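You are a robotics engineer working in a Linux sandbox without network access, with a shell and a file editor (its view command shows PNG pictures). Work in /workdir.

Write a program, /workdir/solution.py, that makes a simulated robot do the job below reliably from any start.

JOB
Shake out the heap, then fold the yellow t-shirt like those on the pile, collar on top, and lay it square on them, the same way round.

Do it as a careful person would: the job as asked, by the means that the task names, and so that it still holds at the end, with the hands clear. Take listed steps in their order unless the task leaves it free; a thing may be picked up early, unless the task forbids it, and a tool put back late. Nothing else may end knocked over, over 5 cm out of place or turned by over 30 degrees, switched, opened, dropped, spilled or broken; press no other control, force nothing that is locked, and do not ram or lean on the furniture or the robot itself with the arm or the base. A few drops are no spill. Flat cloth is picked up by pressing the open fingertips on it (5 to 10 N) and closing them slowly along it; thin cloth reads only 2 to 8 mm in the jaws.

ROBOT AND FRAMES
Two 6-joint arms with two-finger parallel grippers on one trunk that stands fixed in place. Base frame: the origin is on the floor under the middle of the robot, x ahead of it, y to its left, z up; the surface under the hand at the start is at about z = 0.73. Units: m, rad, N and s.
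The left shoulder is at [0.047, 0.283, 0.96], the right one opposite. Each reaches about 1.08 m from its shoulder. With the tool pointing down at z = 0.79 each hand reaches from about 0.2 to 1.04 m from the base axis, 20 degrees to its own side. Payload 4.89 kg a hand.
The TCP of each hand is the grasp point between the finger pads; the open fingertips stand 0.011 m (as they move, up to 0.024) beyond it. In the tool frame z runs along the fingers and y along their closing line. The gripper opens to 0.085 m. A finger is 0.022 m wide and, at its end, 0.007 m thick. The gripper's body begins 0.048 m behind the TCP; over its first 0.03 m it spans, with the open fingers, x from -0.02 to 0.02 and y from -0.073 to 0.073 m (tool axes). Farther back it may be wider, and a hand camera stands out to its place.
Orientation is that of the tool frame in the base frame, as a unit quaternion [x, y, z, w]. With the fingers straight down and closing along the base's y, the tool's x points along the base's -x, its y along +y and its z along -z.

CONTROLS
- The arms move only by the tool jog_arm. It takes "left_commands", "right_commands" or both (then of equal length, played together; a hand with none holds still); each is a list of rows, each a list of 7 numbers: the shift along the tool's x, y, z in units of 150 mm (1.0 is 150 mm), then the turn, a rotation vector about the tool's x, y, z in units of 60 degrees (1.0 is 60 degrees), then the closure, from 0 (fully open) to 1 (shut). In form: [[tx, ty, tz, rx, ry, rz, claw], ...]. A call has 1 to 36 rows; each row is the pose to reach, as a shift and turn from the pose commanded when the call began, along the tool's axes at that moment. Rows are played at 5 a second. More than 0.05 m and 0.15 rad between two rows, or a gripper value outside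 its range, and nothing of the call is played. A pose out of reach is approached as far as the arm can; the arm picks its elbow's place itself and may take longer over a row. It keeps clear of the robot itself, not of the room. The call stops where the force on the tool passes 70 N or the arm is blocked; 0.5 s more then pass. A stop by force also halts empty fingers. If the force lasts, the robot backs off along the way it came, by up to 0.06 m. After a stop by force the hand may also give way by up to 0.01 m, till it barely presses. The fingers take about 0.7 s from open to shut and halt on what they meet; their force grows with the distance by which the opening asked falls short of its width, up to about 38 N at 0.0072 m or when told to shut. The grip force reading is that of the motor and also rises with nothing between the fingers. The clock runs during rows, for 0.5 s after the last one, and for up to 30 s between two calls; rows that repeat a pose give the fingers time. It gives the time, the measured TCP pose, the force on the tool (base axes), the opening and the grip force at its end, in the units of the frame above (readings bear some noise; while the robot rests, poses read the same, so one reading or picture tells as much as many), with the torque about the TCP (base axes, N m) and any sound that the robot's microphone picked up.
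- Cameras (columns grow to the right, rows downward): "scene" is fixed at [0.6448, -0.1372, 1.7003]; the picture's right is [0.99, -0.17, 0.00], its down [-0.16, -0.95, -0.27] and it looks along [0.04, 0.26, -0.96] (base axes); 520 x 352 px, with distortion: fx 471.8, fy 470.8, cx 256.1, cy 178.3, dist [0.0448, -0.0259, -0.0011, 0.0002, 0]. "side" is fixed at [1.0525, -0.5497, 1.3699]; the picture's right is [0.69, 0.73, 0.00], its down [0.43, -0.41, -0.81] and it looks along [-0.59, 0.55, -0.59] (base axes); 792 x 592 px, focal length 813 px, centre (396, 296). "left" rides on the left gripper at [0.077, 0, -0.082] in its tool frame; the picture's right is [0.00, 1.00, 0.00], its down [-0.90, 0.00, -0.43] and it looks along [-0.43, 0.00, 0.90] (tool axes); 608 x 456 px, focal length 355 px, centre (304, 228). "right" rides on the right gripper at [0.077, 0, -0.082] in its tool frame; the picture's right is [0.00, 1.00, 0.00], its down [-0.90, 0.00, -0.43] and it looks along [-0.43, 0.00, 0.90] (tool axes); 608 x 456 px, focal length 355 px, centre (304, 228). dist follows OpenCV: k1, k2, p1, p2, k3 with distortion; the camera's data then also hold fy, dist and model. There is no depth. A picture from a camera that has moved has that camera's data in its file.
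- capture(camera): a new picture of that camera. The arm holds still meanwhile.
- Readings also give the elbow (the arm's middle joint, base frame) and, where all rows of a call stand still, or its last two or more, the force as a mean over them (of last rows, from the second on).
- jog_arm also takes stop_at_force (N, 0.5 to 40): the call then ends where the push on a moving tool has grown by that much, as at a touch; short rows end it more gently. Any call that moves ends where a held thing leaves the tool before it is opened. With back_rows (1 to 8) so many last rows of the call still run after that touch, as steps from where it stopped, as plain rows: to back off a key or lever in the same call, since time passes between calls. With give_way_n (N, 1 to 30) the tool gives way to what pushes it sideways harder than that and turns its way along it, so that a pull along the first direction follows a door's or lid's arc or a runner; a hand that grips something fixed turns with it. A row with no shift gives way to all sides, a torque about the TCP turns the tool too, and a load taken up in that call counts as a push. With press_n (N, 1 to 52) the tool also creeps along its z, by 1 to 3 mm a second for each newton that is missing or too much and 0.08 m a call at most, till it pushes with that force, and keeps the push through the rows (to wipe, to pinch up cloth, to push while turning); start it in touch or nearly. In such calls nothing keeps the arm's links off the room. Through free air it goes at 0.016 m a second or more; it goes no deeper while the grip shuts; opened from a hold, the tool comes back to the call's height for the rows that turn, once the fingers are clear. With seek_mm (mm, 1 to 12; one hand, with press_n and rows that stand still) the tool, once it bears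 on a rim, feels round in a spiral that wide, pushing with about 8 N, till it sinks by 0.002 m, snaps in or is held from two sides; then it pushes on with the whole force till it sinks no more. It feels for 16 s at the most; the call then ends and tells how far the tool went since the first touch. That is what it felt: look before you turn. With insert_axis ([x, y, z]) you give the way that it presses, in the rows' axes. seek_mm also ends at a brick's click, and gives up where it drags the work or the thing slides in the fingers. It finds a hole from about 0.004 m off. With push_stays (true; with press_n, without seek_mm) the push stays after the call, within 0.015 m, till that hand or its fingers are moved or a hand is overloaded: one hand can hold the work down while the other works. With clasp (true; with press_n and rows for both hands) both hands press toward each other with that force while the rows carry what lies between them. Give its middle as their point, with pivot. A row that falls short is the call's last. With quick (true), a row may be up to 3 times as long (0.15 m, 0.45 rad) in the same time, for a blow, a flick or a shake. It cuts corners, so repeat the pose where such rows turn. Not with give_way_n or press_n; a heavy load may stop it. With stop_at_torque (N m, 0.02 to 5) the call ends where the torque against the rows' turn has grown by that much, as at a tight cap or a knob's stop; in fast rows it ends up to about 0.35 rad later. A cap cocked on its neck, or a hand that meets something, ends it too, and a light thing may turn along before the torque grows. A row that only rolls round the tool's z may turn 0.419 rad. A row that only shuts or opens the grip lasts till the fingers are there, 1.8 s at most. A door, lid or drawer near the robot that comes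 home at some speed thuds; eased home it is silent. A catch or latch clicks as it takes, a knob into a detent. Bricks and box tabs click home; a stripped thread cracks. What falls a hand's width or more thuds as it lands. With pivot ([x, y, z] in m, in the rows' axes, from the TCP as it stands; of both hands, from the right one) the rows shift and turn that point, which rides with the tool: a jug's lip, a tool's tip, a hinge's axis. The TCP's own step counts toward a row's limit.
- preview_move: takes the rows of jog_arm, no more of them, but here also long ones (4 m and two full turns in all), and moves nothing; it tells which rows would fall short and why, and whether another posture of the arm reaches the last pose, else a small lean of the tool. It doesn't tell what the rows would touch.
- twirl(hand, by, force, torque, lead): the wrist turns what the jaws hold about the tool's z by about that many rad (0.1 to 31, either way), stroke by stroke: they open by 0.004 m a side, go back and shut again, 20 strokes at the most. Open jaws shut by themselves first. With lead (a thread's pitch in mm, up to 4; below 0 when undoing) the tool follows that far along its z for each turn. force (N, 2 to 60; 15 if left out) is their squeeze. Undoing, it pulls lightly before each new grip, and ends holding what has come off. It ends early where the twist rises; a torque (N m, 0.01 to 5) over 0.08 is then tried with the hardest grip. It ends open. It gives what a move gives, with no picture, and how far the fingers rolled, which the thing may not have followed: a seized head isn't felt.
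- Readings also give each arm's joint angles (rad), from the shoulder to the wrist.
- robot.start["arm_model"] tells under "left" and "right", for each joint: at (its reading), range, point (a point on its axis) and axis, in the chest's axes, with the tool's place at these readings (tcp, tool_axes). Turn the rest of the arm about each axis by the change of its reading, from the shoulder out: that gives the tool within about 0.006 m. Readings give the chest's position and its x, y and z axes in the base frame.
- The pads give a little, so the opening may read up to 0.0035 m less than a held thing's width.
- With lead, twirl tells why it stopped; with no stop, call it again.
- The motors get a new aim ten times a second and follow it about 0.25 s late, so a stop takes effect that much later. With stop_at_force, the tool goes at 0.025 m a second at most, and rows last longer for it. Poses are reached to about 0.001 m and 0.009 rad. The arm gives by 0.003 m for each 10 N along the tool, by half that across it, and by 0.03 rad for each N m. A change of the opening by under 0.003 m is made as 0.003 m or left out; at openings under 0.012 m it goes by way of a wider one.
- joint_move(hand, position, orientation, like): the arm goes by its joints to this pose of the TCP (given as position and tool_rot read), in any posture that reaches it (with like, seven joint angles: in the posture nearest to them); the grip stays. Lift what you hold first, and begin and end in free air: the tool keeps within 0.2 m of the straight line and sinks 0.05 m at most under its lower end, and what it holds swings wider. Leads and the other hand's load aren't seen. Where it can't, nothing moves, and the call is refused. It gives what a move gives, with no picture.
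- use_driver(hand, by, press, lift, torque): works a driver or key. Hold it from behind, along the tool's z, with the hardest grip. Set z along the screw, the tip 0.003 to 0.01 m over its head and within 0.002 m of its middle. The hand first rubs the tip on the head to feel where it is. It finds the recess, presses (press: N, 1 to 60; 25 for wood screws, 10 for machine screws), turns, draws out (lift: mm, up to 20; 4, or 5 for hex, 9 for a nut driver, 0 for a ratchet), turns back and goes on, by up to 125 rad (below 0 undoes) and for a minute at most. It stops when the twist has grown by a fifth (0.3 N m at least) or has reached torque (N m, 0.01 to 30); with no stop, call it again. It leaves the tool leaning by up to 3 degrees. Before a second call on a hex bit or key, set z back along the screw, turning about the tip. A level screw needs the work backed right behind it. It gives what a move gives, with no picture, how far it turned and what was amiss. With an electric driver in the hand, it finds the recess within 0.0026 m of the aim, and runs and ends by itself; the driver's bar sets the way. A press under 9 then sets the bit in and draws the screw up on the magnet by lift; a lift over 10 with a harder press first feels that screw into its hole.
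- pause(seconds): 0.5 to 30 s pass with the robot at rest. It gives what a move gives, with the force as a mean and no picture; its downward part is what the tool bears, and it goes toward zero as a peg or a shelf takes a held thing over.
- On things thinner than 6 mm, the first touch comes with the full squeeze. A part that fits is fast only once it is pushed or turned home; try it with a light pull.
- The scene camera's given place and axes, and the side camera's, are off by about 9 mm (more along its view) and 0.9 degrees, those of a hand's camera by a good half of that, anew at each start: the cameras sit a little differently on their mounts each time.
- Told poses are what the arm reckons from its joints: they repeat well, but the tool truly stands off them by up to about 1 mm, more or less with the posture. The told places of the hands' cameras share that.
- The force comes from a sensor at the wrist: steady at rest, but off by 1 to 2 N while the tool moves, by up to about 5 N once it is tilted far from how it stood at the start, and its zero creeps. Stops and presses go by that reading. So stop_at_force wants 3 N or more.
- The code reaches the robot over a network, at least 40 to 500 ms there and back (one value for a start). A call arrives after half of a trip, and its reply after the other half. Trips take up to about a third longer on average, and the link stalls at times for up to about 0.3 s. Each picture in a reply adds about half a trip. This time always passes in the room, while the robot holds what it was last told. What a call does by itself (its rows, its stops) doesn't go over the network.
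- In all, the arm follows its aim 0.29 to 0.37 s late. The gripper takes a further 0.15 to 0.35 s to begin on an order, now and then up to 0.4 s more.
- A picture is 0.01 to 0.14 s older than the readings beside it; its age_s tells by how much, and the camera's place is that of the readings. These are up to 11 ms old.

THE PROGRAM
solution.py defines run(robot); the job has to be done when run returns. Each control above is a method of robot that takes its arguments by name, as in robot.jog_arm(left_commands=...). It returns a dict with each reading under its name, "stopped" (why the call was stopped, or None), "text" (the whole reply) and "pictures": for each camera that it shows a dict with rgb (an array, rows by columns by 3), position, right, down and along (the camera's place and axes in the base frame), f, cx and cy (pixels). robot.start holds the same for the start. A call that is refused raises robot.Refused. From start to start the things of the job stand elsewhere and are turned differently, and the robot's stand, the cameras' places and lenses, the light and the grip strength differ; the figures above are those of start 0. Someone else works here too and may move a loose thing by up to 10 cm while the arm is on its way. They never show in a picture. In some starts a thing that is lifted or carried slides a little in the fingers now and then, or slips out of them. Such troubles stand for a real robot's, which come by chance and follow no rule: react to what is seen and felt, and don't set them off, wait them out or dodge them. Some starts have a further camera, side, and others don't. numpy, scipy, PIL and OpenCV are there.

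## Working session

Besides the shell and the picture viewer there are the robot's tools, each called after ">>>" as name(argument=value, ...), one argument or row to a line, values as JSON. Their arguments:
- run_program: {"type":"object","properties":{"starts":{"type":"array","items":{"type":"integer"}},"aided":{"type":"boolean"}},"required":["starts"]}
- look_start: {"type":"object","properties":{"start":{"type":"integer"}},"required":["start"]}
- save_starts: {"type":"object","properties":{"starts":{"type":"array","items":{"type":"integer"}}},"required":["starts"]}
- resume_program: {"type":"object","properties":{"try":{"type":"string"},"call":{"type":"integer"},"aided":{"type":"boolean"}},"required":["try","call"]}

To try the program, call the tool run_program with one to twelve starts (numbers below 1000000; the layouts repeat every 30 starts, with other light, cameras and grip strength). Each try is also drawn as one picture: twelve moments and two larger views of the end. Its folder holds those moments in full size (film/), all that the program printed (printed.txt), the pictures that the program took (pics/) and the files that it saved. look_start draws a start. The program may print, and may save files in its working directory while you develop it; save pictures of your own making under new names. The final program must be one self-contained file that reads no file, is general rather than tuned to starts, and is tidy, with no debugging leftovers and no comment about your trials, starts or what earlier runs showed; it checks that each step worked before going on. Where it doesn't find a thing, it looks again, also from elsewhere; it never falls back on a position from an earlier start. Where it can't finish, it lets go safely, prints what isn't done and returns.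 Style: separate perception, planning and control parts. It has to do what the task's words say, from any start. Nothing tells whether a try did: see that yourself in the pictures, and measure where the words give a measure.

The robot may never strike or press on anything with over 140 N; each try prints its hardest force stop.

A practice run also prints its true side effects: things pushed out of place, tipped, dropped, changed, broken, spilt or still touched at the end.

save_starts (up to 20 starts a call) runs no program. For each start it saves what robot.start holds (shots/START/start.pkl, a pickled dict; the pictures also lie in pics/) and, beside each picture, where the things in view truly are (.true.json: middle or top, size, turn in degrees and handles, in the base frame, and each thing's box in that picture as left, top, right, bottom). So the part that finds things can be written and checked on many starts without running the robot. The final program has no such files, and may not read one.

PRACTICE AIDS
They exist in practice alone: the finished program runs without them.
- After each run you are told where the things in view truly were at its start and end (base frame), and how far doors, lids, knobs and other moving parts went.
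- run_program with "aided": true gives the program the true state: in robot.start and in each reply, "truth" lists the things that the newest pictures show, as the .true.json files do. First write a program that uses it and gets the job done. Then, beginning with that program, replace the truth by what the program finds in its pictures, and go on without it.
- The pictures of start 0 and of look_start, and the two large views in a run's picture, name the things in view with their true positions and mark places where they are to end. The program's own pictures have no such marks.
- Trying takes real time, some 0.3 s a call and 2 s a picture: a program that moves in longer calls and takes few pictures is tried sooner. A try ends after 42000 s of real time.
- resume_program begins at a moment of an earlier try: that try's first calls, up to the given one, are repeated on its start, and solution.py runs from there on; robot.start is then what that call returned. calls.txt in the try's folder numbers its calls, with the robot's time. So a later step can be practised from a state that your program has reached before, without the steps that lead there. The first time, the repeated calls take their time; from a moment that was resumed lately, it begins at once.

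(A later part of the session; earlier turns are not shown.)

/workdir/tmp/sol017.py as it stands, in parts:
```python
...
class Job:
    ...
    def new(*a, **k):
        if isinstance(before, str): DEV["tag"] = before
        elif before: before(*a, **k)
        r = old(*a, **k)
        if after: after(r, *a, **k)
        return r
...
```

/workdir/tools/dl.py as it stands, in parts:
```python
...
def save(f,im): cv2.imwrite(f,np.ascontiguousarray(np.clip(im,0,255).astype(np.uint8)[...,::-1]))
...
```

```bash
cd /workdir; sed -n 860,1290p solution.py
```

```text
        self.trail = heading(packet.centre - self.grip)
        self.drift = TOW_DRIFT if length(packet.centre - pile.centre) > 0.04 else 0.0
        legs = int(np.clip(length(packet.centre - pile.centre) / 0.03, 3, 12))
        bounds = np.array([(0.005, 1.6)] + [(-0.8, 0.8)] * legs).T
        guess = vec(length(packet.centre - pile.centre) + 0.01, *np.zeros(legs))
        self.steering = least_squares(self.misfit, guess, bounds=bounds, max_nfev=40, ftol=1e-4).x
        end = self.track(self.steering)[-1]
        self.outcome = packet.placed(self.spot, end[:2], heading(packet.axis) + end[2] + self.drift - self.trail)

    def track(self, steering):
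        """For a length and the angles of pull: the grip's places, each with the trail for each tongue."""
        step = steering[0] / len(steering[1:])
        rows = [vec(*self.grip, *np.full(len(TONGUES), self.trail))]
        for angle in steering[1:]:
            back = rows[-1][2] + angle
            trails = back + 2 * np.arctan(np.tan((rows[-1][2:] - back) / 2) * np.exp(-step / TONGUES))
            rows.append(vec(*(rows[-1][:2] - step * direction(back)), *trails))
        return np.array(rows)

    def poses(self, track):
        """The hand stays steep enough to see the print, tilts for more reach, and leans to lay the corner down.

        It is highest while the shirt's tail climbs the pile, which a flat pull would drag along."""
        top, places, trails, to_go = self.pile.height, track[:, :2], track[:, 2], distance_to_go(track)
        from_pile = np.minimum.accumulate(self.pile.distance(places))
        heights = np.interp(from_pile, (-0.055, 0.03, 0.15), (top + TOW_PEAK, top + 0.03, 0.03))
        heights = np.minimum(heights, top + 0.013 + TOW_SLOPE * to_go)
        out = places - SHOULDERS["right"][:2]
        tilts, bearings = np.interp(length(out), (0.7, 0.9), (0, 0.8)), trails - np.arctan2(out[:, 1], out[:, 0])
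        pitches = tilts * np.sin(bearings)
        rolls = np.interp(to_go, (0, 0.05), (0.6, TOW_LEAN)) - tilts * np.maximum(-np.cos(bearings), 0)
        return np.array([pose(xy, height, trail - math.pi / 2, pitch, roll, 0.035, True)
                         for xy, height, trail, pitch, roll in zip(places, heights, trails, pitches, rolls)])

    def misfit(self, steering):
        """Off the pile, sharp steering (which skews the shirt if it comes late), a long track, poor reach."""
        track = self.track(steering)
        place, trails = track[-1, :2], track[-1, 2:] + self.drift
        centres = place + length(self.spot) * np.stack([np.cos(trails), np.sin(trails)], -1)
        turns = wrap(trails - self.trail + heading(self.packet.axis) - heading(self.pile.axis))
        late = np.exp(-distance_to_go(track)[1:] / 0.1)
        errors = [(centres - self.pile.at(0.005, -0.004)).ravel() / 0.005, turns / 0.05,
                  (0.8 + 2 * late) * steering[1:], 1.5 * np.diff(steering[1:]), steering[:1] / 0.4]
        if self.pile.distance(self.grip) > 0:
            errors.append(np.maximum(0.015 - skeleton("right", self.poses(track))[2][1:], 0) / 0.003)
        return np.concatenate(errors)

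    def way(self):
        return subdivide({"right": self.poses(self.track(self.steering))}, 0.03, 0.2)["right"]

    def first_way(self, floor):
        """The way with the pinch before it, from which the hand comes to its lean by degrees."""
        way, trail = self.way(), direction(self.trail)
        way[:, PITCH:GAP] *= np.minimum(1, (distance_to_go(way)[0] - distance_to_go(way)) / 0.08)[:, None]
        return [*pinch(self.grip - 0.01 * trail, trail, 0.052, floor + 0.003), *way[1:]]


# ---------------------------------------------------------------- control: the hands

class Hands:
    """Plays ways of poses on the robot and keeps track of where the hands are."""

    def __init__(self, robot):
        self.robot, self.reading = robot, robot.start
        self.now = {side: self.measured(side, pose((0, 0), 0)) for side in SIDES}

    def holds(self, side):
        return 0.0008 < self.reading[side + "_opening"] < 0.016

    def measured(self, side, like):
        rot = Rotation.from_quat(self.reading[side + "_tool_rot"]).as_matrix()
        return pose_of(vec(*self.reading[side + "_position"]), rot, like)

    def commands(self, side, way):
        (start, *tcps), (turned, *rots) = frames(np.array([self.now[side], *way]))
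        return [[*map(float, turned.T @ (tcp - start) / 0.15),
                 *map(float, Rotation.from_matrix(turned.T @ rot).as_rotvec() / (math.pi / 3)),
                 float(np.clip(1 - (1 - row[SHUT]) * row[GAP] / WIDE_OPEN, 0, 1))]
                for tcp, rot, row in zip(tcps, rots, way)]

    def jog(self, rows, options):
        """One call of jog_arm; tells whether it ran to its end."""
        commands = {side + "_commands": self.commands(side, way) for side, way in rows.items()}
        self.reading = self.robot.jog_arm(**commands, **options)
        cut_short = bool(self.reading["stopped"]) or "hand out of reach" in self.reading["text"]
        for side, way in rows.items():
            actual = self.measured(side, way[-1])
            free = not way[-1, SHUT] and way[-1, H] > 0.09
            astray = free and length(actual[:YAW] - way[-1, :YAW]) > 0.002
            self.now[side] = actual if cut_short or astray else way[-1].copy()
            if cut_short:
                self.now[side][SHUT] = self.reading[side + "_opening"] < 0.016
        return not cut_short

    def play(self, ways, step=0.044, **options):
        """Moves the hands along their ways; tells whether they got to the end."""
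        rows = subdivide({side: np.array([self.now[side], *way]) for side, way in ways.items()}, step, 0.13)
        return all(self.jog({side: way[first:first + 36] for side, way in rows.items()}, options)
                   for first in range(1, len(next(iter(rows.values()))), 36))

    def travel(self, goals):
        """Takes the empty hands through free air to these poses."""
        for _ in range(3):
            if self.play(plan_travel(self.now, goals)):
                return
        raise Trouble("an arm does not get where it should")

    def carry(self, ways, step=0.035, **options):
        if not self.play(ways, step, **options):
            raise self.cut_short()

    def cut_short(self):
        return Mishap(f"the move was cut short ({self.reading['stopped'] or 'out of reach'})")

    def lost_hold(self):
        return "left the tool" in str(self.reading["stopped"])

    def check_grip(self, sides):
        if not all(self.holds(side) for side in sides):
            raise Mishap("a hand has no cloth")

    def let_go(self):
        """Sets down what the hands hold, opens them and lifts them clear."""
        ways = {}
        for side, now in self.now.items():
            if now[SHUT] or now[H] < HOVER:
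                low = raised(now, min(0.0, 0.1 - now[H]) if self.holds(side) else 0.0)
                opened = low * (1 - np.eye(8)[SHUT])
                ways[side] = [low, opened, raised(opened, max(0.02, 0.15 - low[H]))]
        if ways:
            self.play(ways)

    def picture(self):
        picture = self.robot.capture(camera="right")["pictures"]["right"]
        tool = frames(self.measured("right", self.now["right"]))
        return {**picture, "tool": tool, "opening": self.reading["right_opening"]}


# ---------------------------------------------------------------- control: looking

# Places of the hand for a search, and slants for measuring the pile: distance, yaw, pitch, up, aside.
OVERVIEWS = ((0.48, -0.6), (0.5, -0.08), (0.62, -0.45), (0.55, 0.12), (0.4, -0.88), (0.38, -0.3))
PILE_VIEWS = ((0.45, -1.3, -0.05, 0.25, 0.0), (0.3, -0.3, 0.5, 0.35, 0.3),
              (0.3, 0.3, -0.4, 0.2, -0.3), (0.47, 1.57, -0.05, 0.35, 0.25))


class Eye:
    """Takes the right hand's camera where it sees things."""

    def __init__(self, hands):
        self.hands, self.mount, self.overviews = hands, np.zeros(6), []

    def view(self):
        return View(self.hands.picture(), self.mount)

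    def view_from(self, goal, y):
        self.hands.travel({"right": goal, "left": parked("left", y)})
        return self.view()

    def above(self, xy, size):
        return self.view_from(plan_look(xy, size / 0.76, (0.0, 1.57)), xy[1])

    def search(self, wanted, name, first=0):
        """Looks over the table from one place after another; gives the middle of the cloth that is wanted."""
        for place in OVERVIEWS[first:] + OVERVIEWS[:first]:
            self.overviews.append(self.view_from(pose(place, 0.5, 0, -0.05), max(0.1, place[1])))
            for blob in yellow_blobs(self.overviews[-1:], Chart((0.7, -0.3), 0.85, 0.004), 0.03):
                if wanted(blob):
                    return blob.centre
        raise Trouble(f"the {name} is not to be seen")

    def pile(self):
        """Finds and measures the pile, and by it the camera's error."""
        for attempt in range(3):
            xy = self.search(lambda blob: blob.fill > 0.84 and 0.025 < blob.area < 0.055 and blob.centre[1] < -0.25,
                             "pile", 2 * attempt % len(OVERVIEWS))
            views = [self.view_from(plan_look(xy, distance, (yaw,), *aim), 0.1) for distance, yaw, *aim in PILE_VIEWS]
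            views.append(self.overviews[-1])
            mount, height, misfit = calibrate(views, xy, 0.04)
            pile = pile_top(views, xy, height) if misfit < 2 else None
            if pile:
                self.mount = mount
                return pile, chest_print(views[0], pile.centre, pile.axis, height)
        raise Trouble("the pile cannot be measured")

    def find_shirt(self, pile):
        return self.search(lambda blob: blob.area > 0.015 and pile.distance(blob.centre) > 0.08, "shirt", 1)

    def shirt(self, xy, size, height, pile):
        """A view of the whole shirt, which is expected round xy, and its blob."""
        for _ in range(4):
            view = self.above(xy, size)
            blobs = [b for b in yellow_blobs([view], Chart(xy, 0.44), height) if pile.distance(b.centre) > 0.08]
            if blobs and blobs[0].whole:
                return view, blobs[0]
            xy, size = blobs[0].centre if blobs else self.find_shirt(pile), min(0.56, size + 0.08)
        raise Trouble("the shirt is not to be seen whole")


# ---------------------------------------------------------------- control: the job

TRIES = 4
TOLERANCE = 0.025  # how far a corner of the shirt may lie off the pile's


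class Job:
    """The steps of the job; each looks, acts and looks again till its part is done."""

    def __init__(self, robot):
        self.hands = Hands(robot)
        self.eye = Eye(self.hands)
        self.deeper = 0.0
        self.pile = self.pile_print = self.layout = None
        self.place = self.shirt = self.blob = None

    def attempt(self, action, *arguments):
        """Tells whether the action went through; if not, the hands are left open and clear."""
        try:
            action(*arguments)
            return True
        except Mishap as mishap:
            print(f"Looking again, as {mishap}.")
            self.hands.let_go()
            return False

    def look(self, xy, size, height=0.004):
        view, self.blob = self.eye.shirt(xy, size, height, self.pile)
        return view

    def grasp(self, ways, sides=SIDES, on_pile=False):
        """Follows the ways till the fingers hold the cloth; gives the rest of them."""
        hands = self.hands
        plan = plan_hands(ways, hands.now, sides, either_way=len(sides) == 2 or on_pile)
        hands.travel({side: way[0] for side, way in plan.items()})
        if "right" in plan and not on_pile and outline_shift(self.eye.view(), self.blob, plan["right"][0, :H]) > 0.015:
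            raise Mishap("the shirt has been moved")
        shut = int(next(iter(plan.values()))[:, SHUT].argmax())
        deeper = 0.0 if on_pile else self.deeper
        hands.carry({side: raised(way[1:shut + 1], -deeper) for side, way in plan.items()}, 0.044)
        if not all(map(hands.holds, plan)):
            self.deeper = min(self.deeper + 0.0015, 0.006)
        hands.check_grip(plan)
        return {side: way[shut + 1:] for side, way in plan.items()}

    def move_cloth(self, ways, step=0.035):
        """Follows the ways; if a hand loses its cloth, the other goes on when well on its way, else back."""
        hands, rest = self.hands, self.grasp(ways)
        if hands.play(rest, step):
            return
        if not hands.lost_hold():
            raise hands.cut_short()
        side, way = next(iter(rest.items()))
        held = way[way[:, SHUT] > 0, :YAW]
        reached = int(length(held - hands.now[side][:YAW]).argmin())
        if reached < len(held) / 2:
            hands.carry({side: [*way[reached::-1], *release(way[0])] for side, way in rest.items()}, step)
            raise Mishap("a hand has lost its cloth")
        hands.carry({side: way[reached + 1:] for side, way in rest.items()}, step)

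    def survey(self):
        """Finds the pile and the heap, and chooses where on the table to work."""
        self.pile, self.pile_print = self.eye.pile()
        self.place = self.eye.find_shirt(self.pile)
        self.layout = Layout(table_top(self.eye.overviews, self.pile), self.pile)

    def shake(self, size):
        """Lifts the heap by its two ends, shakes it and lays it down stretched."""
        hands, xy = self.hands, self.place
        views = [self.eye.view_from(plan_look(xy, size / 0.76, (0.4,), -0.15, 0.25, aside), xy[1])
                 for aside in (0.2, -0.1)]
        self.blob = blob_near(views, xy, 0.004)
        if self.blob is None or not self.blob.whole:
            raise Mishap("the heap is not where it was")
        rest = self.grasp(shake_ways(sorted(farthest_ends(self.blob), key=lambda end: -end[0][1]), self.layout.line))
        top = int(rest["right"][:, H].argmax())
        hands.carry({side: way[:top + 1] for side, way in rest.items()}, 0.044)
        hands.carry({side: [raised(way[top], rise) for rise in (-0.06, 0.03, -0.06, 0.03, 0, 0)]
                     for side, way in rest.items()}, 0.14, quick=True)
        hands.check_grip(SIDES)
        hands.carry({side: way[top + 1:] for side, way in rest.items()}, 0.04)

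    def shake_out(self):
        """Shakes the heap till its hem shows, then spreads the shirt by the hem till it lies open."""
        layout, size, hem, hem_side, spread = self.layout, 0.32, None, None, False
        for _ in range(2 * TRIES):
            if hem is None:
                spread = False
                if self.attempt(self.shake, size):
                    self.place, hem_side = layout.line + vec(0.14, 0), vec(1, 0)
            elif self.attempt(self.move_cloth, spread_ways(hem, layout), 0.04):
                hem_side, spread = direction(layout.angle), True
                self.place = layout.foot - 0.2 * hem_side
            view = self.look(self.place, 0.5 if spread else 0.42)
            self.place, size = self.blob.centre, self.blob.length + 0.08
            hem = None if hem_side is None else find_hem(self.blob, hem_side)
            if spread and hem is not None:
                self.shirt = spread_shirt(self.blob, hem)
                if lies_open(self.shirt, self.blob):
                    if chest_print(view, self.shirt.centre, self.shirt.axis, 0.004):
                        raise Trouble("the shirt lies face up")
                    return
        raise Trouble("the shirt does not come to lie open")

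    def fold_side(self, sign):
        """Folds one side in, till nothing of it sticks out."""
        for tries_left in range(TRIES, -1, -1):
            pull = self.layout.pull_needed(self.shirt) if sign < 0 else 0.0
            ways = side_fold_ways(self.shirt, self.blob, sign, self.pile.width, pull)
            if not ways:
                return
            if tries_left:
                before = self.blob
                self.attempt(self.move_cloth, ways)
                aside, size = (0.05, 0.42) if sign < 0 else (0.0, 0.36)
                self.look(self.shirt.at(0, aside - pull), size, 0.006)
                self.shirt = follow(self.shirt, before, self.blob, -sign)
        raise Trouble("a side does not stay folded")

    def fold_end(self):
        """Takes the collar's end over onto the hem's; gives the box round what lies there then."""
        box = straight_sides(self.blob.rim, self.shirt.axis)
        self.attempt(self.move_cloth, cross_fold_ways(box, self.blob, self.pile.length), 0.04)
        self.look(box.at(-0.13), 0.33, height=0.012)
        box = straight_sides(self.blob.rim, self.shirt.axis)
        self.shirt = self.shirt.placed((0, 0), box.centre, heading(box.axis))
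        return box

    def fold(self):
        """Lays both sides onto the back, and then the collar's end over the hem's."""
        for _ in range(TRIES):
            self.fold_side(-1)
            self.fold_side(1)
            packet = self.fold_end()
            if packet.length < 0.8 * self.shirt.length:
                break
        if not is_neat(packet, self.blob, self.pile):
            raise Trouble("the shirt does not come to lie neatly folded")

    def confirm_pile(self):
        """Measures the pile anew if it has been moved."""
        pile = self.pile
        seen = chest_print(self.eye.above(pile.centre, 0.33), pile.centre, pile.axis, pile.height)
        if not seen or not self.pile_print or abs(seen[0].corners() - self.pile_print[0].corners()).max() > 0.006:
            self.pile, self.pile_print = self.eye.pile()

    def tow(self, tow, dot):
        """Draws the shirt onto the pile, steering by where the print's dot trails behind the hand."""
        hands, sign, to_dot = self.hands, np.sign(tow.spot[1]), dot - tow.spot
        on_pile = self.pile.distance(tow.grip) < 0
        way = self.grasp([tow.first_way((self.pile.height + 0.008) * on_pile)], ("right",), on_pile)["right"]
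        for to_go in () if on_pile else (0.26, 0.17, 0.11, 0.05):
            ahead = distance_to_go(way) > to_go
            if ahead.sum() < 2:
                continue
            hands.carry({"right": way[ahead]})
            hands.check_grip(["right"])
            way, grip = way[~ahead], hands.now["right"]
            expected = grip[YAW] + math.pi / 2 + heading(to_dot) - heading(-tow.spot)
            bearing = dot_bearing(self.eye.view(), grip[:YAW] + vec(0, 0, TABLE), length(to_dot), expected)
            angle = (expected - TOW_LAG if bearing is None else bearing) - heading(to_dot)
            tow = Tow(tow.packet.placed(tow.spot, grip[:H], angle), self.pile, sign)
            way = plan_hands([tow.way()], hands.now, ("right",), either_way=False)["right"][1:]
        hands.carry({"right": [*way, *release(way[-1], 0.045)]})

    def measure_packet(self, xy, axis):
        """The folded shirt on the table, and the place of the print's dot in its frame."""
        view = self.look(xy, 0.33, height=0.012)
        packet = straight_sides(self.blob.rim, axis)
        seen = chest_print(view, packet.centre, packet.axis, 0.025)
        if not seen:
            raise Trouble("the folded shirt does not show its front")
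        return packet, packet.local(seen[1])

    def find_packet(self, packet, dot):
        """Where the folded shirt lies now, told by its print; and how far any cloth reaches beyond the pile."""
        pile = self.pile
        for xy in (pile.centre, self.hands.now["right"][:H], packet.centre):
            view = self.eye.above(xy, 0.36)
            seen = chest_print(view, xy, pile.axis, pile.height + 0.028)
            if seen:
                overhang = pile.distance(blob_near([view], seen[1], pile.height + 0.015).rim).max()
                return packet.placed(dot, seen[1], heading(seen[0].axis)), overhang
        raise Trouble("the folded shirt is not to be seen")

    def stack(self):
        """Tows the folded shirt onto the pile, and draws it straight there if need be."""
        self.confirm_pile()
        xy, axis = self.shirt.centre, -self.shirt.axis
        for _ in range(TRIES):
            packet, dot = self.measure_packet(xy, axis)
            if self.attempt(self.tow, Tow(packet, self.pile, -1), dot):
                break
            hand = self.hands.now["right"]
            if self.pile.distance(hand[:H]) < 0.02:
                break
            trail = hand[YAW] + math.pi / 2
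            xy, axis = hand[:H] + 0.11 * direction(trail), direction(trail - math.atan2(packet.width, packet.length))
        else:
            raise Trouble("the folded shirt does not stay in the hand")
        for tries_left in range(TRIES - 1, -1, -1):
            packet, overhang = self.find_packet(packet, dot)
            error = off_square(packet, self.pile)
            if error < TOLERANCE or not tries_left:
                break
            tows = [tow for tow in (Tow(packet, self.pile, sign) for sign in (1, -1))
                    if self.pile.distance(tow.grip) < -0.005 and off_square(tow.outcome, self.pile) < error - 0.005]
            if not tows:
                break
            self.attempt(self.tow, min(tows, key=lambda tow: off_square(tow.outcome, self.pile)), dot)
        if max(error, overhang - 0.005) > TOLERANCE:
            raise Trouble(f"a corner lies {max(error, overhang):.3f} m off the pile's")


def run(robot):
    job = Job(robot)
    steps = ((job.survey, "finding the pile and the heap"), (job.shake_out, "shaking out the heap"),
             (job.fold, "folding the shirt"), (job.stack, "laying it square on the pile"))
    for done, (step, _) in enumerate(steps):
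        try:
            step()
        except Exception as trouble:  # whatever ends the job, the hands must let go
            print(f"Not done: {', '.join(name for _, name in steps[done:])}; {trouble}.")
            with contextlib.suppress(robot.Refused):
                job.hands.let_go()
            return
    print("The shirt lies folded on the pile.")
```

>>> run_program(
  starts=[3000,3001,3006,3007,3008,3010,3011,3012,3013,3014,3015,3019],
  aided=false,
)

```text
start 3000: the program ran to its end; ended at 208 s after 67 calls; force stops 0; side effects: none; picture: runs/024_start3000/film.png
truly, at the start (base frame, m): yellow t-shirt middle [0.791, -0.098, 0.762], its own corners (two of the hem, then the upper outer ends) [[0.716, -0.073, 0.731], [0.786, -0.092, 0.731], [0.801, -0.208, 0.731], [0.769, -0.006, 0.731]], the middle of its top edge [0.861, -0.15, 0.735], 20% lying open; red tape gun middle [0.756, 0.374, 0.759], turned 10.0 degrees
truly, at the end (base frame, m): yellow t-shirt middle [0.676, -0.758, 0.794], its own corners (two of the hem, then the upper outer ends) [[0.731, -0.694, 0.797], [0.748, -0.781, 0.796], [0.673, -0.746, 0.788], [0.697, -0.739, 0.795]], the middle of its top edge [0.788, -0.74, 0.781], 28% lying open; folded yellow t-shirt middle [0.685, -0.762, 0.769], turned -77.0 degrees; folded yellow t-shirt middle [0.689, -0.755, 0.748], turned -80.0 degrees; pile board middle [0.69, -0.756, 0.734], turned -79.0 degrees; red tape gun middle [0.756, 0.374, 0.759], turned 10.0 degrees
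The shirt lies folded on the pile.

start 3001: the program ran to its end; ended at 169 s after 68 calls; force stops 0; side effects: none; picture: runs/024_start3001/film.png
truly, at the start (base frame, m): yellow t-shirt middle [0.728, -0.104, 0.762], its own corners (two of the hem, then the upper outer ends) [[0.65, -0.089, 0.731], [0.723, -0.098, 0.731], [0.752, -0.211, 0.731], [0.693, -0.016, 0.731]], the middle of its top edge [0.804, -0.146, 0.735], 20% lying open; red tape gun middle [0.656, 0.374, 0.759], turned 10.0 degrees
truly, at the end (base frame, m): yellow t-shirt middle [0.512, -0.657, 0.795], its own corners (two of the hem, then the upper outer ends) [[0.585, -0.619, 0.79], [0.559, -0.697, 0.794], [0.485, -0.703, 0.791], [0.527, -0.626, 0.792]], the middle of its top edge [0.624, -0.683, 0.781], 26% lying open; red tape gun middle [0.656, 0.374, 0.759], turned 10.0 degrees; folded yellow t-shirt middle [0.521, -0.664, 0.769], turned -103.0 degrees; folded yellow t-shirt middle [0.528, -0.659, 0.748], turned -106.0 degrees; pile board middle [0.527, -0.66, 0.734], turned -104.0 degrees
The shirt lies folded on the pile.

start 3006: the program ran to its end; ended at 215 s after 68 calls; force stops 0; side effects: none; picture: runs/024_start3006/film.png
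truly, at the start (base frame, m): yellow t-shirt middle [0.691, -0.089, 0.762], its own corners (two of the hem, then the upper outer ends) [[0.613, -0.102, 0.731], [0.684, -0.086, 0.731], [0.75, -0.183, 0.731], [0.629, -0.018, 0.731]], the middle of its top edge [0.776, -0.104, 0.735], 21% lying open; red tape gun middle [0.606, 0.374, 0.759], turned 10.0 degrees
truly, at the end (base frame, m): yellow t-shirt middle [0.518, -0.766, 0.794], its own corners (two of the hem, then the upper outer ends) [[0.606, -0.765, 0.792], [0.559, -0.815, 0.798], [0.477, -0.831, 0.793], [0.548, -0.73, 0.797]], the middle of its top edge [0.619, -0.817, 0.781], 27% lying open; red tape gun middle [0.606, 0.374, 0.759], turned 10.0 degrees; folded yellow t-shirt middle [0.522, -0.766, 0.769], turned -115.0 degrees; pile board middle [0.529, -0.764, 0.734], turned -116.0 degrees
The shirt lies folded on the pile.

start 3007: the program ran to its end; ended at 174 s after 68 calls; force stops 0; side effects: none; picture: runs/024_start3007/film.png
truly, at the start (base frame, m): yellow t-shirt middle [0.754, 0.187, 0.762], its own corners (two of the hem, then the upper outer ends) [[0.676, 0.172, 0.731], [0.747, 0.189, 0.731], [0.816, 0.095, 0.731], [0.689, 0.256, 0.731]], the middle of its top edge [0.84, 0.175, 0.735], 20% lying open; folded yellow t-shirt middle [0.633, -0.364, 0.769], turned -104.0 degrees; folded yellow t-shirt middle [0.64, -0.36, 0.748], turned -107.0 degrees; pile board middle [0.639, -0.361, 0.734], turned -105.0 degrees; red tape gun middle [0.706, 0.674, 0.759], turned 10.0 degrees
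truly, at the end (base frame, m): yellow t-shirt middle [0.627, -0.364, 0.795], its own corners (two of the hem, then the upper outer ends) [[0.716, -0.358, 0.789], [0.666, -0.41, 0.796], [0.661, -0.325, 0.795], [0.646, -0.359, 0.805]], the middle of its top edge [0.735, -0.395, 0.781], 25% lying open; folded yellow t-shirt middle [0.633, -0.364, 0.769], turned -104.0 degrees; folded yellow t-shirt middle [0.64, -0.36, 0.748], turned -107.0 degrees; pile board middle [0.639, -0.361, 0.734], turned -105.0 degrees
The shirt lies folded on the pile.

start 3008: the program ran to its end; ended at 186 s after 68 calls; force stops 0; side effects: none; picture: runs/024_start3008/film.png
truly, at the start (base frame, m): yellow t-shirt middle [0.764, 0.068, 0.762], its own corners (two of the hem, then the upper outer ends) [[0.685, 0.077, 0.731], [0.758, 0.073, 0.731], [0.795, -0.038, 0.731], [0.722, 0.153, 0.731]], the middle of its top edge [0.842, 0.031, 0.735], 20% lying open; red tape gun middle [0.706, 0.524, 0.759], turned 10.0 degrees
truly, at the end (base frame, m): yellow t-shirt middle [0.607, -0.595, 0.794], its own corners (two of the hem, then the upper outer ends) [[0.691, -0.584, 0.793], [0.663, -0.637, 0.798], [0.588, -0.654, 0.797], [0.621, -0.631, 0.802]], the middle of its top edge [0.706, -0.638, 0.781], 27% lying open; folded yellow t-shirt middle [0.608, -0.591, 0.769], turned -111.0 degrees; folded yellow t-shirt middle [0.616, -0.588, 0.748], turned -114.0 degrees; pile board middle [0.615, -0.589, 0.734], turned -113.0 degrees; red tape gun middle [0.706, 0.524, 0.759], turned 10.0 degrees
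The shirt lies folded on the pile.

start 3010: the program ran to its end; ended at 204 s after 67 calls; force stops 0; side effects: none; picture: runs/024_start3010/film.png
truly, at the start (base frame, m): yellow t-shirt middle [0.787, -0.048, 0.762], its own corners (two of the hem, then the upper outer ends) [[0.709, -0.036, 0.731], [0.781, -0.043, 0.731], [0.814, -0.155, 0.731], [0.75, 0.039, 0.731]], the middle of its top edge [0.864, -0.088, 0.735], 21% lying open; red tape gun middle [0.756, 0.424, 0.759], turned 10.0 degrees; folded yellow t-shirt middle [0.605, -0.592, 0.769], turned -70.0 degrees; folded yellow t-shirt middle [0.608, -0.585, 0.748], turned -72.0 degrees
truly, at the end (base frame, m): yellow t-shirt middle [0.6, -0.595, 0.794], its own corners (two of the hem, then the upper outer ends) [[0.636, -0.534, 0.792], [0.67, -0.606, 0.793], [0.603, -0.619, 0.799], [0.614, -0.561, 0.796]], the middle of its top edge [0.708, -0.569, 0.781], 28% lying open; folded yellow t-shirt middle [0.605, -0.593, 0.769], turned -70.0 degrees; folded yellow t-shirt middle [0.608, -0.585, 0.748], turned -72.0 degrees; pile board middle [0.609, -0.586, 0.734], turned -71.0 degrees; red tape gun middle [0.756, 0.424, 0.759], turned 10.0 degrees
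The shirt lies folded on the pile.

start 3011: the program ran to its end; ended at 168 s after 67 calls; force stops 0; side effects: none; picture: runs/024_start3011/film.png
truly, at the start (base frame, m): yellow t-shirt middle [0.768, -0.058, 0.762], its own corners (two of the hem, then the upper outer ends) [[0.694, -0.084, 0.731], [0.761, -0.056, 0.731], [0.843, -0.139, 0.731], [0.694, 0.001, 0.731]], the middle of its top edge [0.855, -0.057, 0.735], 20% lying open; red tape gun middle [0.756, 0.424, 0.759], turned 10.0 degrees; folded yellow t-shirt middle [0.686, -0.624, 0.769], turned -89.0 degrees; folded yellow t-shirt middle [0.692, -0.618, 0.748], turned -91.0 degrees
truly, at the end (base frame, m): yellow t-shirt middle [0.682, -0.623, 0.794], its own corners (two of the hem, then the upper outer ends) [[0.744, -0.587, 0.794], [0.744, -0.656, 0.798], [0.682, -0.613, 0.794], [0.723, -0.638, 0.804]], the middle of its top edge [0.799, -0.634, 0.78], 28% lying open; folded yellow t-shirt middle [0.686, -0.624, 0.769], turned -89.0 degrees; folded yellow t-shirt middle [0.692, -0.618, 0.748], turned -91.0 degrees; pile board middle [0.691, -0.619, 0.734], turned -90.0 degrees; red tape gun middle [0.756, 0.424, 0.759], turned 10.0 degrees
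The shirt lies folded on the pile.

start 3012: the program ran to its end; ended at 174 s after 67 calls; force stops 0; side effects: none; picture: runs/024_start3012/film.png
truly, at the start (base frame, m): yellow t-shirt middle [0.732, -0.088, 0.762], its own corners (two of the hem, then the upper outer ends) [[0.661, -0.124, 0.731], [0.724, -0.087, 0.731], [0.817, -0.159, 0.731], [0.651, -0.04, 0.731]], the middle of its top edge [0.818, -0.075, 0.735], 20% lying open; red tape gun middle [0.656, 0.374, 0.759], turned 10.0 degrees; folded yellow t-shirt middle [0.536, -0.664, 0.769], turned -78.0 degrees
truly, at the end (base frame, m): yellow t-shirt middle [0.532, -0.666, 0.794], its own corners (two of the hem, then the upper outer ends) [[0.58, -0.614, 0.798], [0.586, -0.674, 0.792], [0.552, -0.694, 0.795], [0.568, -0.647, 0.784]], the middle of its top edge [0.643, -0.653, 0.781], 27% lying open; red tape gun middle [0.656, 0.374, 0.759], turned 10.0 degrees; folded yellow t-shirt middle [0.535, -0.664, 0.769], turned -78.0 degrees; folded yellow t-shirt middle [0.54, -0.657, 0.748], turned -81.0 degrees; pile board middle [0.54, -0.659, 0.734], turned -79.0 degrees
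The shirt lies folded on the pile.

start 3013: the program ran to its end; ended at 180 s after 69 calls; force stops 0; side effects: none; picture: runs/024_start3013/film.png
truly, at the start (base frame, m): yellow t-shirt middle [0.613, -0.012, 0.762], its own corners (two of the hem, then the upper outer ends) [[0.535, 0.0, 0.731], [0.607, -0.007, 0.731], [0.641, -0.119, 0.731], [0.575, 0.074, 0.731]], the middle of its top edge [0.69, -0.052, 0.735], 20% lying open; red tape gun middle [0.606, 0.474, 0.759], turned 10.0 degrees; folded yellow t-shirt middle [0.532, -0.525, 0.769], turned -61.0 degrees; folded yellow t-shirt middle [0.534, -0.517, 0.748], turned -63.0 degrees
truly, at the end (base frame, m): yellow t-shirt middle [0.524, -0.529, 0.795], its own corners (two of the hem, then the upper outer ends) [[0.551, -0.463, 0.798], [0.6, -0.534, 0.8], [0.528, -0.536, 0.784], [0.558, -0.525, 0.801]], the middle of its top edge [0.622, -0.482, 0.779], 27% lying open; folded yellow t-shirt middle [0.526, -0.541, 0.769], turned -59.0 degrees; red tape gun middle [0.606, 0.474, 0.759], turned 10.0 degrees; folded yellow t-shirt middle [0.534, -0.518, 0.748], turned -63.0 degrees; pile board middle [0.535, -0.519, 0.734], turned -62.0 degrees
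The shirt lies folded on the pile.

start 3014: the program ran to its end; ended at 177 s after 67 calls; force stops 0; side effects: none; picture: runs/024_start3014/film.png
truly, at the start (base frame, m): yellow t-shirt middle [0.566, 0.056, 0.762], its own corners (two of the hem, then the upper outer ends) [[0.492, 0.085, 0.731], [0.561, 0.062, 0.731], [0.569, -0.054, 0.731], [0.548, 0.149, 0.731]], the middle of its top edge [0.632, 0.001, 0.735], 20% lying open; red tape gun middle [0.556, 0.524, 0.759], turned 10.0 degrees
truly, at the end (base frame, m): yellow t-shirt middle [0.479, -0.511, 0.795], its own corners (two of the hem, then the upper outer ends) [[0.506, -0.469, 0.798], [0.535, -0.522, 0.793], [0.497, -0.553, 0.79], [0.487, -0.496, 0.802]], the middle of its top edge [0.59, -0.489, 0.781], 26% lying open; folded yellow t-shirt middle [0.488, -0.507, 0.769], turned -76.0 degrees; folded yellow t-shirt middle [0.492, -0.499, 0.748], turned -79.0 degrees; red tape gun middle [0.556, 0.524, 0.759], turned 10.0 degrees; pile board middle [0.492, -0.501, 0.734], turned -78.0 degrees
The shirt lies folded on the pile.

start 3015: the program ran to its end; ended at 197 s after 68 calls; force stops 0; side effects: none; picture: runs/024_start3015/film.png
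truly, at the start (base frame, m): yellow t-shirt middle [0.709, 0.008, 0.762], its own corners (two of the hem, then the upper outer ends) [[0.63, 0.008, 0.731], [0.703, 0.012, 0.731], [0.754, -0.093, 0.731], [0.658, 0.088, 0.731]], the middle of its top edge [0.792, -0.018, 0.735], 20% lying open; red tape gun middle [0.706, 0.474, 0.759], turned 10.0 degrees
truly, at the end (base frame, m): yellow t-shirt middle [0.571, -0.603, 0.794], its own corners (two of the hem, then the upper outer ends) [[0.636, -0.572, 0.797], [0.625, -0.636, 0.799], [0.549, -0.652, 0.794], [0.593, -0.58, 0.784]], the middle of its top edge [0.678, -0.642, 0.781], 27% lying open; folded yellow t-shirt middle [0.582, -0.61, 0.769], turned -110.0 degrees; pile board middle [0.588, -0.607, 0.734], turned -111.0 degrees; red tape gun middle [0.706, 0.474, 0.759], turned 10.0 degrees
The shirt lies folded on the pile.

start 3019: the program ran to its end; ended at 214 s after 73 calls; force stops 0; side effects: none; picture: runs/024_start3019/film.png
truly, at the start (base frame, m): yellow t-shirt middle [0.645, -0.088, 0.762], its own corners (two of the hem, then the upper outer ends) [[0.568, -0.107, 0.731], [0.638, -0.086, 0.731], [0.712, -0.176, 0.731], [0.577, -0.023, 0.731]], the middle of its top edge [0.732, -0.094, 0.735], 20% lying open; red tape gun middle [0.606, 0.374, 0.759], turned 10.0 degrees; folded yellow t-shirt middle [0.47, -0.641, 0.769], turned -69.0 degrees; folded yellow t-shirt middle [0.472, -0.633, 0.748], turned -71.0 degrees; pile board middle [0.473, -0.634, 0.734], turned -70.0 degrees
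truly, at the end (base frame, m): yellow t-shirt middle [0.606, -0.128, 0.738], its own corners (two of the hem, then the upper outer ends) [[0.476, 0.024, 0.753], [0.743, -0.035, 0.754], [0.739, -0.24, 0.731], [0.451, -0.193, 0.742]], the middle of its top edge [0.566, -0.303, 0.732], 69% lying open; red tape gun middle [0.606, 0.374, 0.759], turned 10.0 degrees
Not done: shaking out the heap, folding the shirt, laying it square on the pile; the shirt does not come to lie open.
```

```bash
cd /workdir; python3 tmp/judge.py 24 2>&1 | tail -20; cat runs/024_start3019/printed.txt; ls runs/024_start3019/pics; cat runs/024_start3019/calls.txt | cut -c1-160
```

```text
3000 size 230 x 191 | past the edges: collar   2 left   7 crease  -1 right  -5 | turn  1 | past own sides  5 fill 0.91 | dot [-13.  -7.] | 26 pics The shirt lies folded on the pile.
3001 size 230 x 187 | past the edges: collar   1 left   5 crease  -0 right  -7 | turn  2 | past own sides  9 fill 0.89 | dot [-13.  -3.] | 26 pics The shirt lies folded on the pile.
3006 size 228 x 183 | past the edges: collar   4 left  -4 crease  -5 right  -1 | turn -1 | past own sides  5 fill 0.93 | dot [-12.  -7.] | 26 pics The shirt lies folded on the pile.
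3007 size 232 x 177 | past the edges: collar   3 left  -8 crease  -0 right  -4 | turn -1 | past own sides  6 fill 0.90 | dot [-14.  -2.] | 26 pics The shirt lies folded on the pile.
3008 size 225 x 184 | past the edges: collar   2 left  -7 crease  -6 right   2 | turn  0 | past own sides  6 fill 0.92 | dot [ -9. -12.] | 26 pics The shirt lies folded on the pile.
3010 size 228 x 200 | past the edges: collar   1 left   6 crease  -3 right   5 | turn  1 | past own sides  9 fill 0.89 | dot [-13. -14.] | 26 pics The shirt lies folded on the pile.
3011 size 230 x 194 | past the edges: collar   8 left   2 crease  -7 right   2 | turn  3 | past own sides  5 fill 0.93 | dot [ -8. -15.] | 26 pics The shirt lies folded on the pile.
3012 size 223 x 194 | past the edges: collar   1 left   1 crease  -7 right   4 | turn  2 | past own sides  7 fill 0.91 | dot [-16. -11.] | 26 pics The shirt lies folded on the pile.
3013 size 229 x 198 | past the edges: collar  -6 left   5 crease   6 right   3 | turn  3 | past own sides  6 fill 0.91 | dot [-15.  -9.] | 27 pics The shirt lies folded on the pile.
3014 size 233 x 175 | past the edges: collar   4 left  -8 crease  -1 right  -7 | turn  1 | past own sides  6 fill 0.91 | dot [-10.  -6.] | 26 pics The shirt lies folded on the pile.
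3015 size 231 x 193 | past the edges: collar  -1 left   6 crease   3 right  -2 | turn  4 | past own sides  7 fill 0.89 | dot [-14.  -7.] | 26 pics The shirt lies folded on the pile.
3019 size 218 x 187 | past the edges: collar   8 left  17 crease -19 right -19 | turn -13 | past own sides 61 fill 0.63 | dot None | 24 pics Not done: shaking out the heap, folding the shirt, laying it square on the pile; the shirt
Not done: shaking out the heap, folding the shirt, laying it square on the pile; the shirt does not come to lie open.
000_left.json
000_left.png
000_right.json
000_right.png
000_scene.json
000_scene.png
000_side.json
000_side.png
002_right.json
002_right.png
005_right.json
005_right.png
007_right.json
007_right.png
010_right.json
010_right.png
012_right.json
012_right.png
015_right.json
015_right.png
017_right.json
017_right.png
019_right.json
019_right.png
022_right.json
022_right.png
030_right.json
030_right.png
033_right.json
033_right.png
041_right.json
041_right.png
043_right.json
043_right.png
051_right.json
051_right.png
053_right.json
053_right.png
061_right.json
061_right.png
063_right.json
063_right.png
070_right.json
070_right.png
073_right.json
073_right.png
079_right.json
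079_right.png
082_right.json
082_right.png
088_right.json
088_right.png
091_right.json
091_right.png
097_right.json
097_right.png
1 2.7 s jog_arm
2 2.8 s capture
3 5.9 s jog_arm
4 6.0 s capture
5 8.7 s jog_arm
6 8.8 s capture
7 11.7 s jog_arm
8 11.8 s capture
9 15.0 s jog_arm
10 15.1 s capture
11 19.1 s jog_arm
12 19.1 s capture
13 21.6 s jog_arm
14 21.6 s capture
15 23.2 s jog_arm
16 23.2 s capture
17 27.7 s jog_arm
18 27.7 s capture
19 32.1 s jog_arm
20 36.0 s jog_arm
21 37.9 s jog_arm
22 43.0 s jog_arm
23 46.6 s jog_arm
24 46.7 s capture
25 51.2 s jog_arm
26 51.3 s capture
27 58.3 s jog_arm
28 67.0 s jog_arm
29 72.0 s jog_arm
30 75.5 s jog_arm
31 75.5 s capture
32 79.5 s jog_arm
33 79.6 s capture
34 86.6 s jog_arm
35 94.4 s jog_arm
36 97.3 s jog_arm
37 100.8 s jog_arm
38 100.9 s capture
39 105.5 s jog_arm
40 105.5 s capture
41 109.2 s jog_arm
42 117.1 s jog_arm
43 119.9 s jog_arm
44 123.4 s jog_arm
45 123.5 s capture
46 127.5 s jog_arm
47 127.6 s capture
48 132.3 s jog_arm
49 140.5 s jog_arm
50 143.2 s jog_arm
51 146.7 s jog_arm
52 146.8 s capture
53 150.8 s jog_arm
54 150.9 s capture
55 154.7 s jog_arm
56 162.6 s jog_arm
57 165.2 s jog_arm
58 168.7 s jog_arm
59 168.8 s capture
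60 173.4 s jog_arm
61 173.5 s capture
62 177.1 s jog_arm
63 185.2 s jog_arm
64 188.1 s jog_arm
65 191.6 s jog_arm
66 191.7 s capture
67 195.7 s jog_arm
68 195.8 s capture
69 199.4 s jog_arm
70 207.3 s jog_arm
71 210.3 s jog_arm
72 213.8 s jog_arm
73 213.9 s capture
```

View /workdir/runs/024_start3019/film.png

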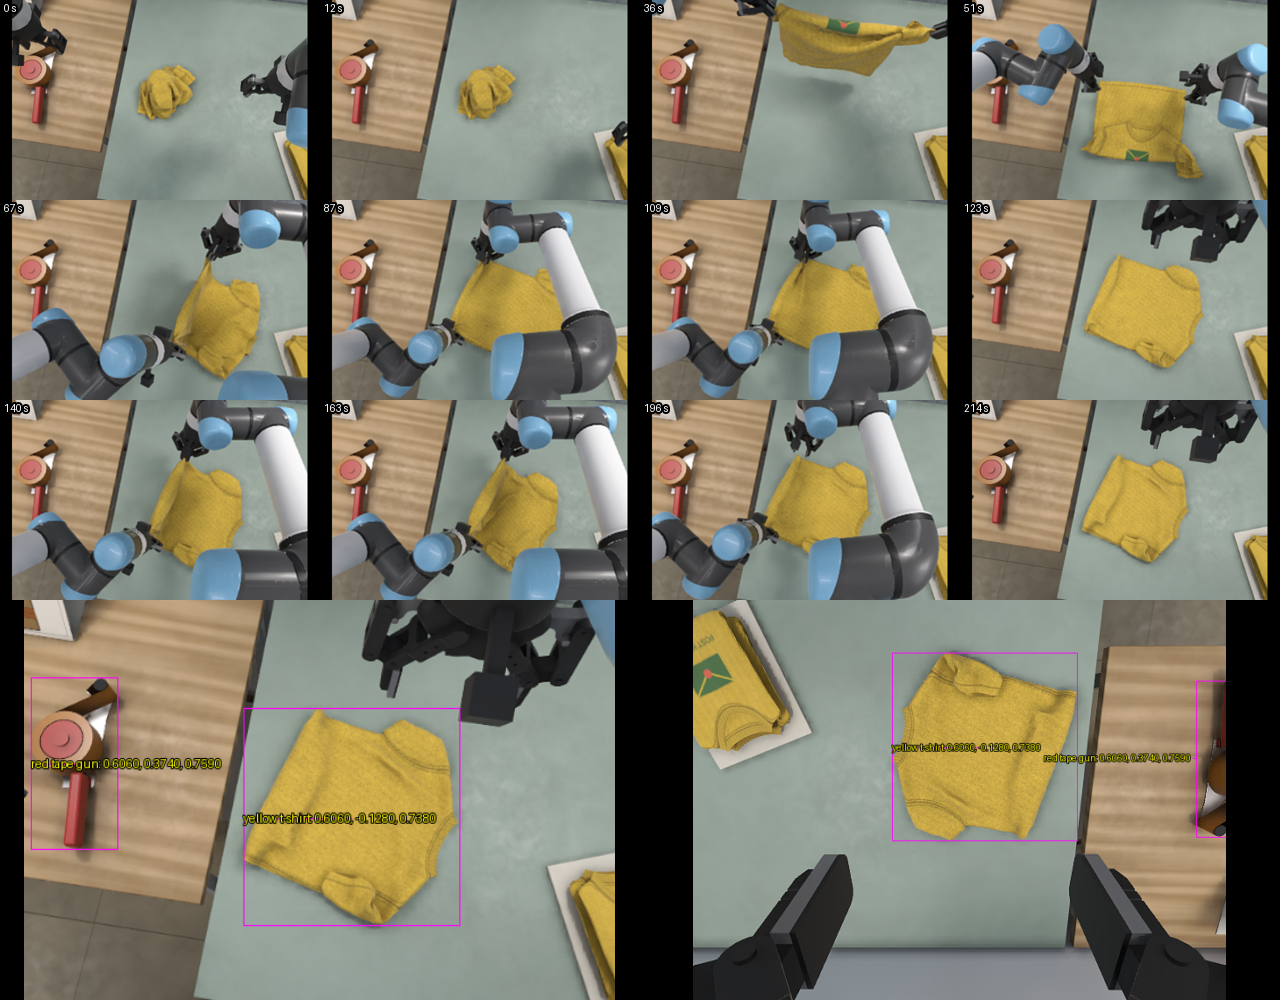

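```bash
cd /workdir; cat tools/dl.py; python3 - <<'E'
from PIL import Image
import glob
r='runs/024_start3019/pics/'
names=['022','030','033','041','043','051','061','070','079','088','097']
ims=[Image.open(r+n+'_right.png') for n in names]
W,H=ims[0].size
o=Image.new('RGB',(W*3,H*4))
for i,im in enumerate(ims): o.paste(im,((i%3)*W,(i//3)*H))
o.save('tmp/a.png')
E
```

```text
import sys, json, glob, pickle, os, re
sys.path.insert(0,'/workdir/tools')
for m in sorted(glob.glob('/workdir/src/[a-f]_*.py')): exec(open(m).read())

def loadpic(f):
    p=json.load(open(f.replace('.png','.json')))
    for k in ('position','right','down','along','dist'):
        if k in p: p[k]=np.array(p[k],float)
    p['rgb']=cv2.imread(f)[...,::-1].copy()
    return p
def save(f,im): cv2.imwrite(f,np.ascontiguousarray(np.clip(im,0,255).astype(np.uint8)[...,::-1]))
def label(im,t,y=14):
    im=np.ascontiguousarray(np.clip(im,0,255).astype(np.uint8)); cv2.putText(im,t,(3,y),0,0.45,(255,0,0),1); return im
def tile(ims,cols,s=1):
    H=max(i.shape[0] for i in ims);W=max(i.shape[1] for i in ims); M=np.zeros((H*((len(ims)+cols-1)//cols),W*cols,3),np.uint8)
    for k,i in enumerate(ims): M[k//cols*H:k//cols*H+i.shape[0],k%cols*W:k%cols*W+i.shape[1]]=i
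    return M if s==1 else cv2.resize(M,None,fx=s,fy=s,interpolation=cv2.INTER_AREA)
def shots(run):
    files=sorted(f for f in glob.glob(f'{run}/pics/*.png') if not os.path.basename(f).startswith('000_'))
    L=[json.loads(l) for l in open(f'{run}/pics.jsonl')] if os.path.exists(f'{run}/pics.jsonl') else []
    for l,f in zip(L,files[-len(L):]): l['file']=f
    return L
def shirt(l): return ([t for t in l['truth'] or [] if t['name'].startswith('yellow')]+[None])[0]
def up(im): return np.ascontiguousarray(np.clip(im,0,255).astype(np.uint8)[::-1,::-1])
def px(ch,xy):
    c=2*ch.middle-ch.cell_of(np.asarray(xy,float)[...,:2]); return np.round(c[...,::-1]).astype(int)
def dot(im,ch,xy,col=(255,0,0),r=2): cv2.circle(im,tuple(int(v) for v in px(ch,xy)),r,col,-1)
def poly(im,ch,pts,col=(255,0,0),closed=True): cv2.polylines(im,[px(ch,pts).astype(np.int32)],closed,col,1)
def runs(n): return sorted(glob.glob(f'/workdir/runs/{n:03d}_start*'),key=lambda s:int(re.findall(r'start(\d+)',s)[0]))

def pic(l):
    p=loadpic(l['file'])
    if l.get('tcp'): p['tool']=(np.array(l['tcp']),Rotation.from_quat(l['rot']).as_matrix())
    p['opening']=l.get('opening',0.085)
    return p
def ground(v,px,h):
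    r=v.ray(px); return v.position[:2]+r[:2]*(TABLE+h-v.position[2])/r[2]
```

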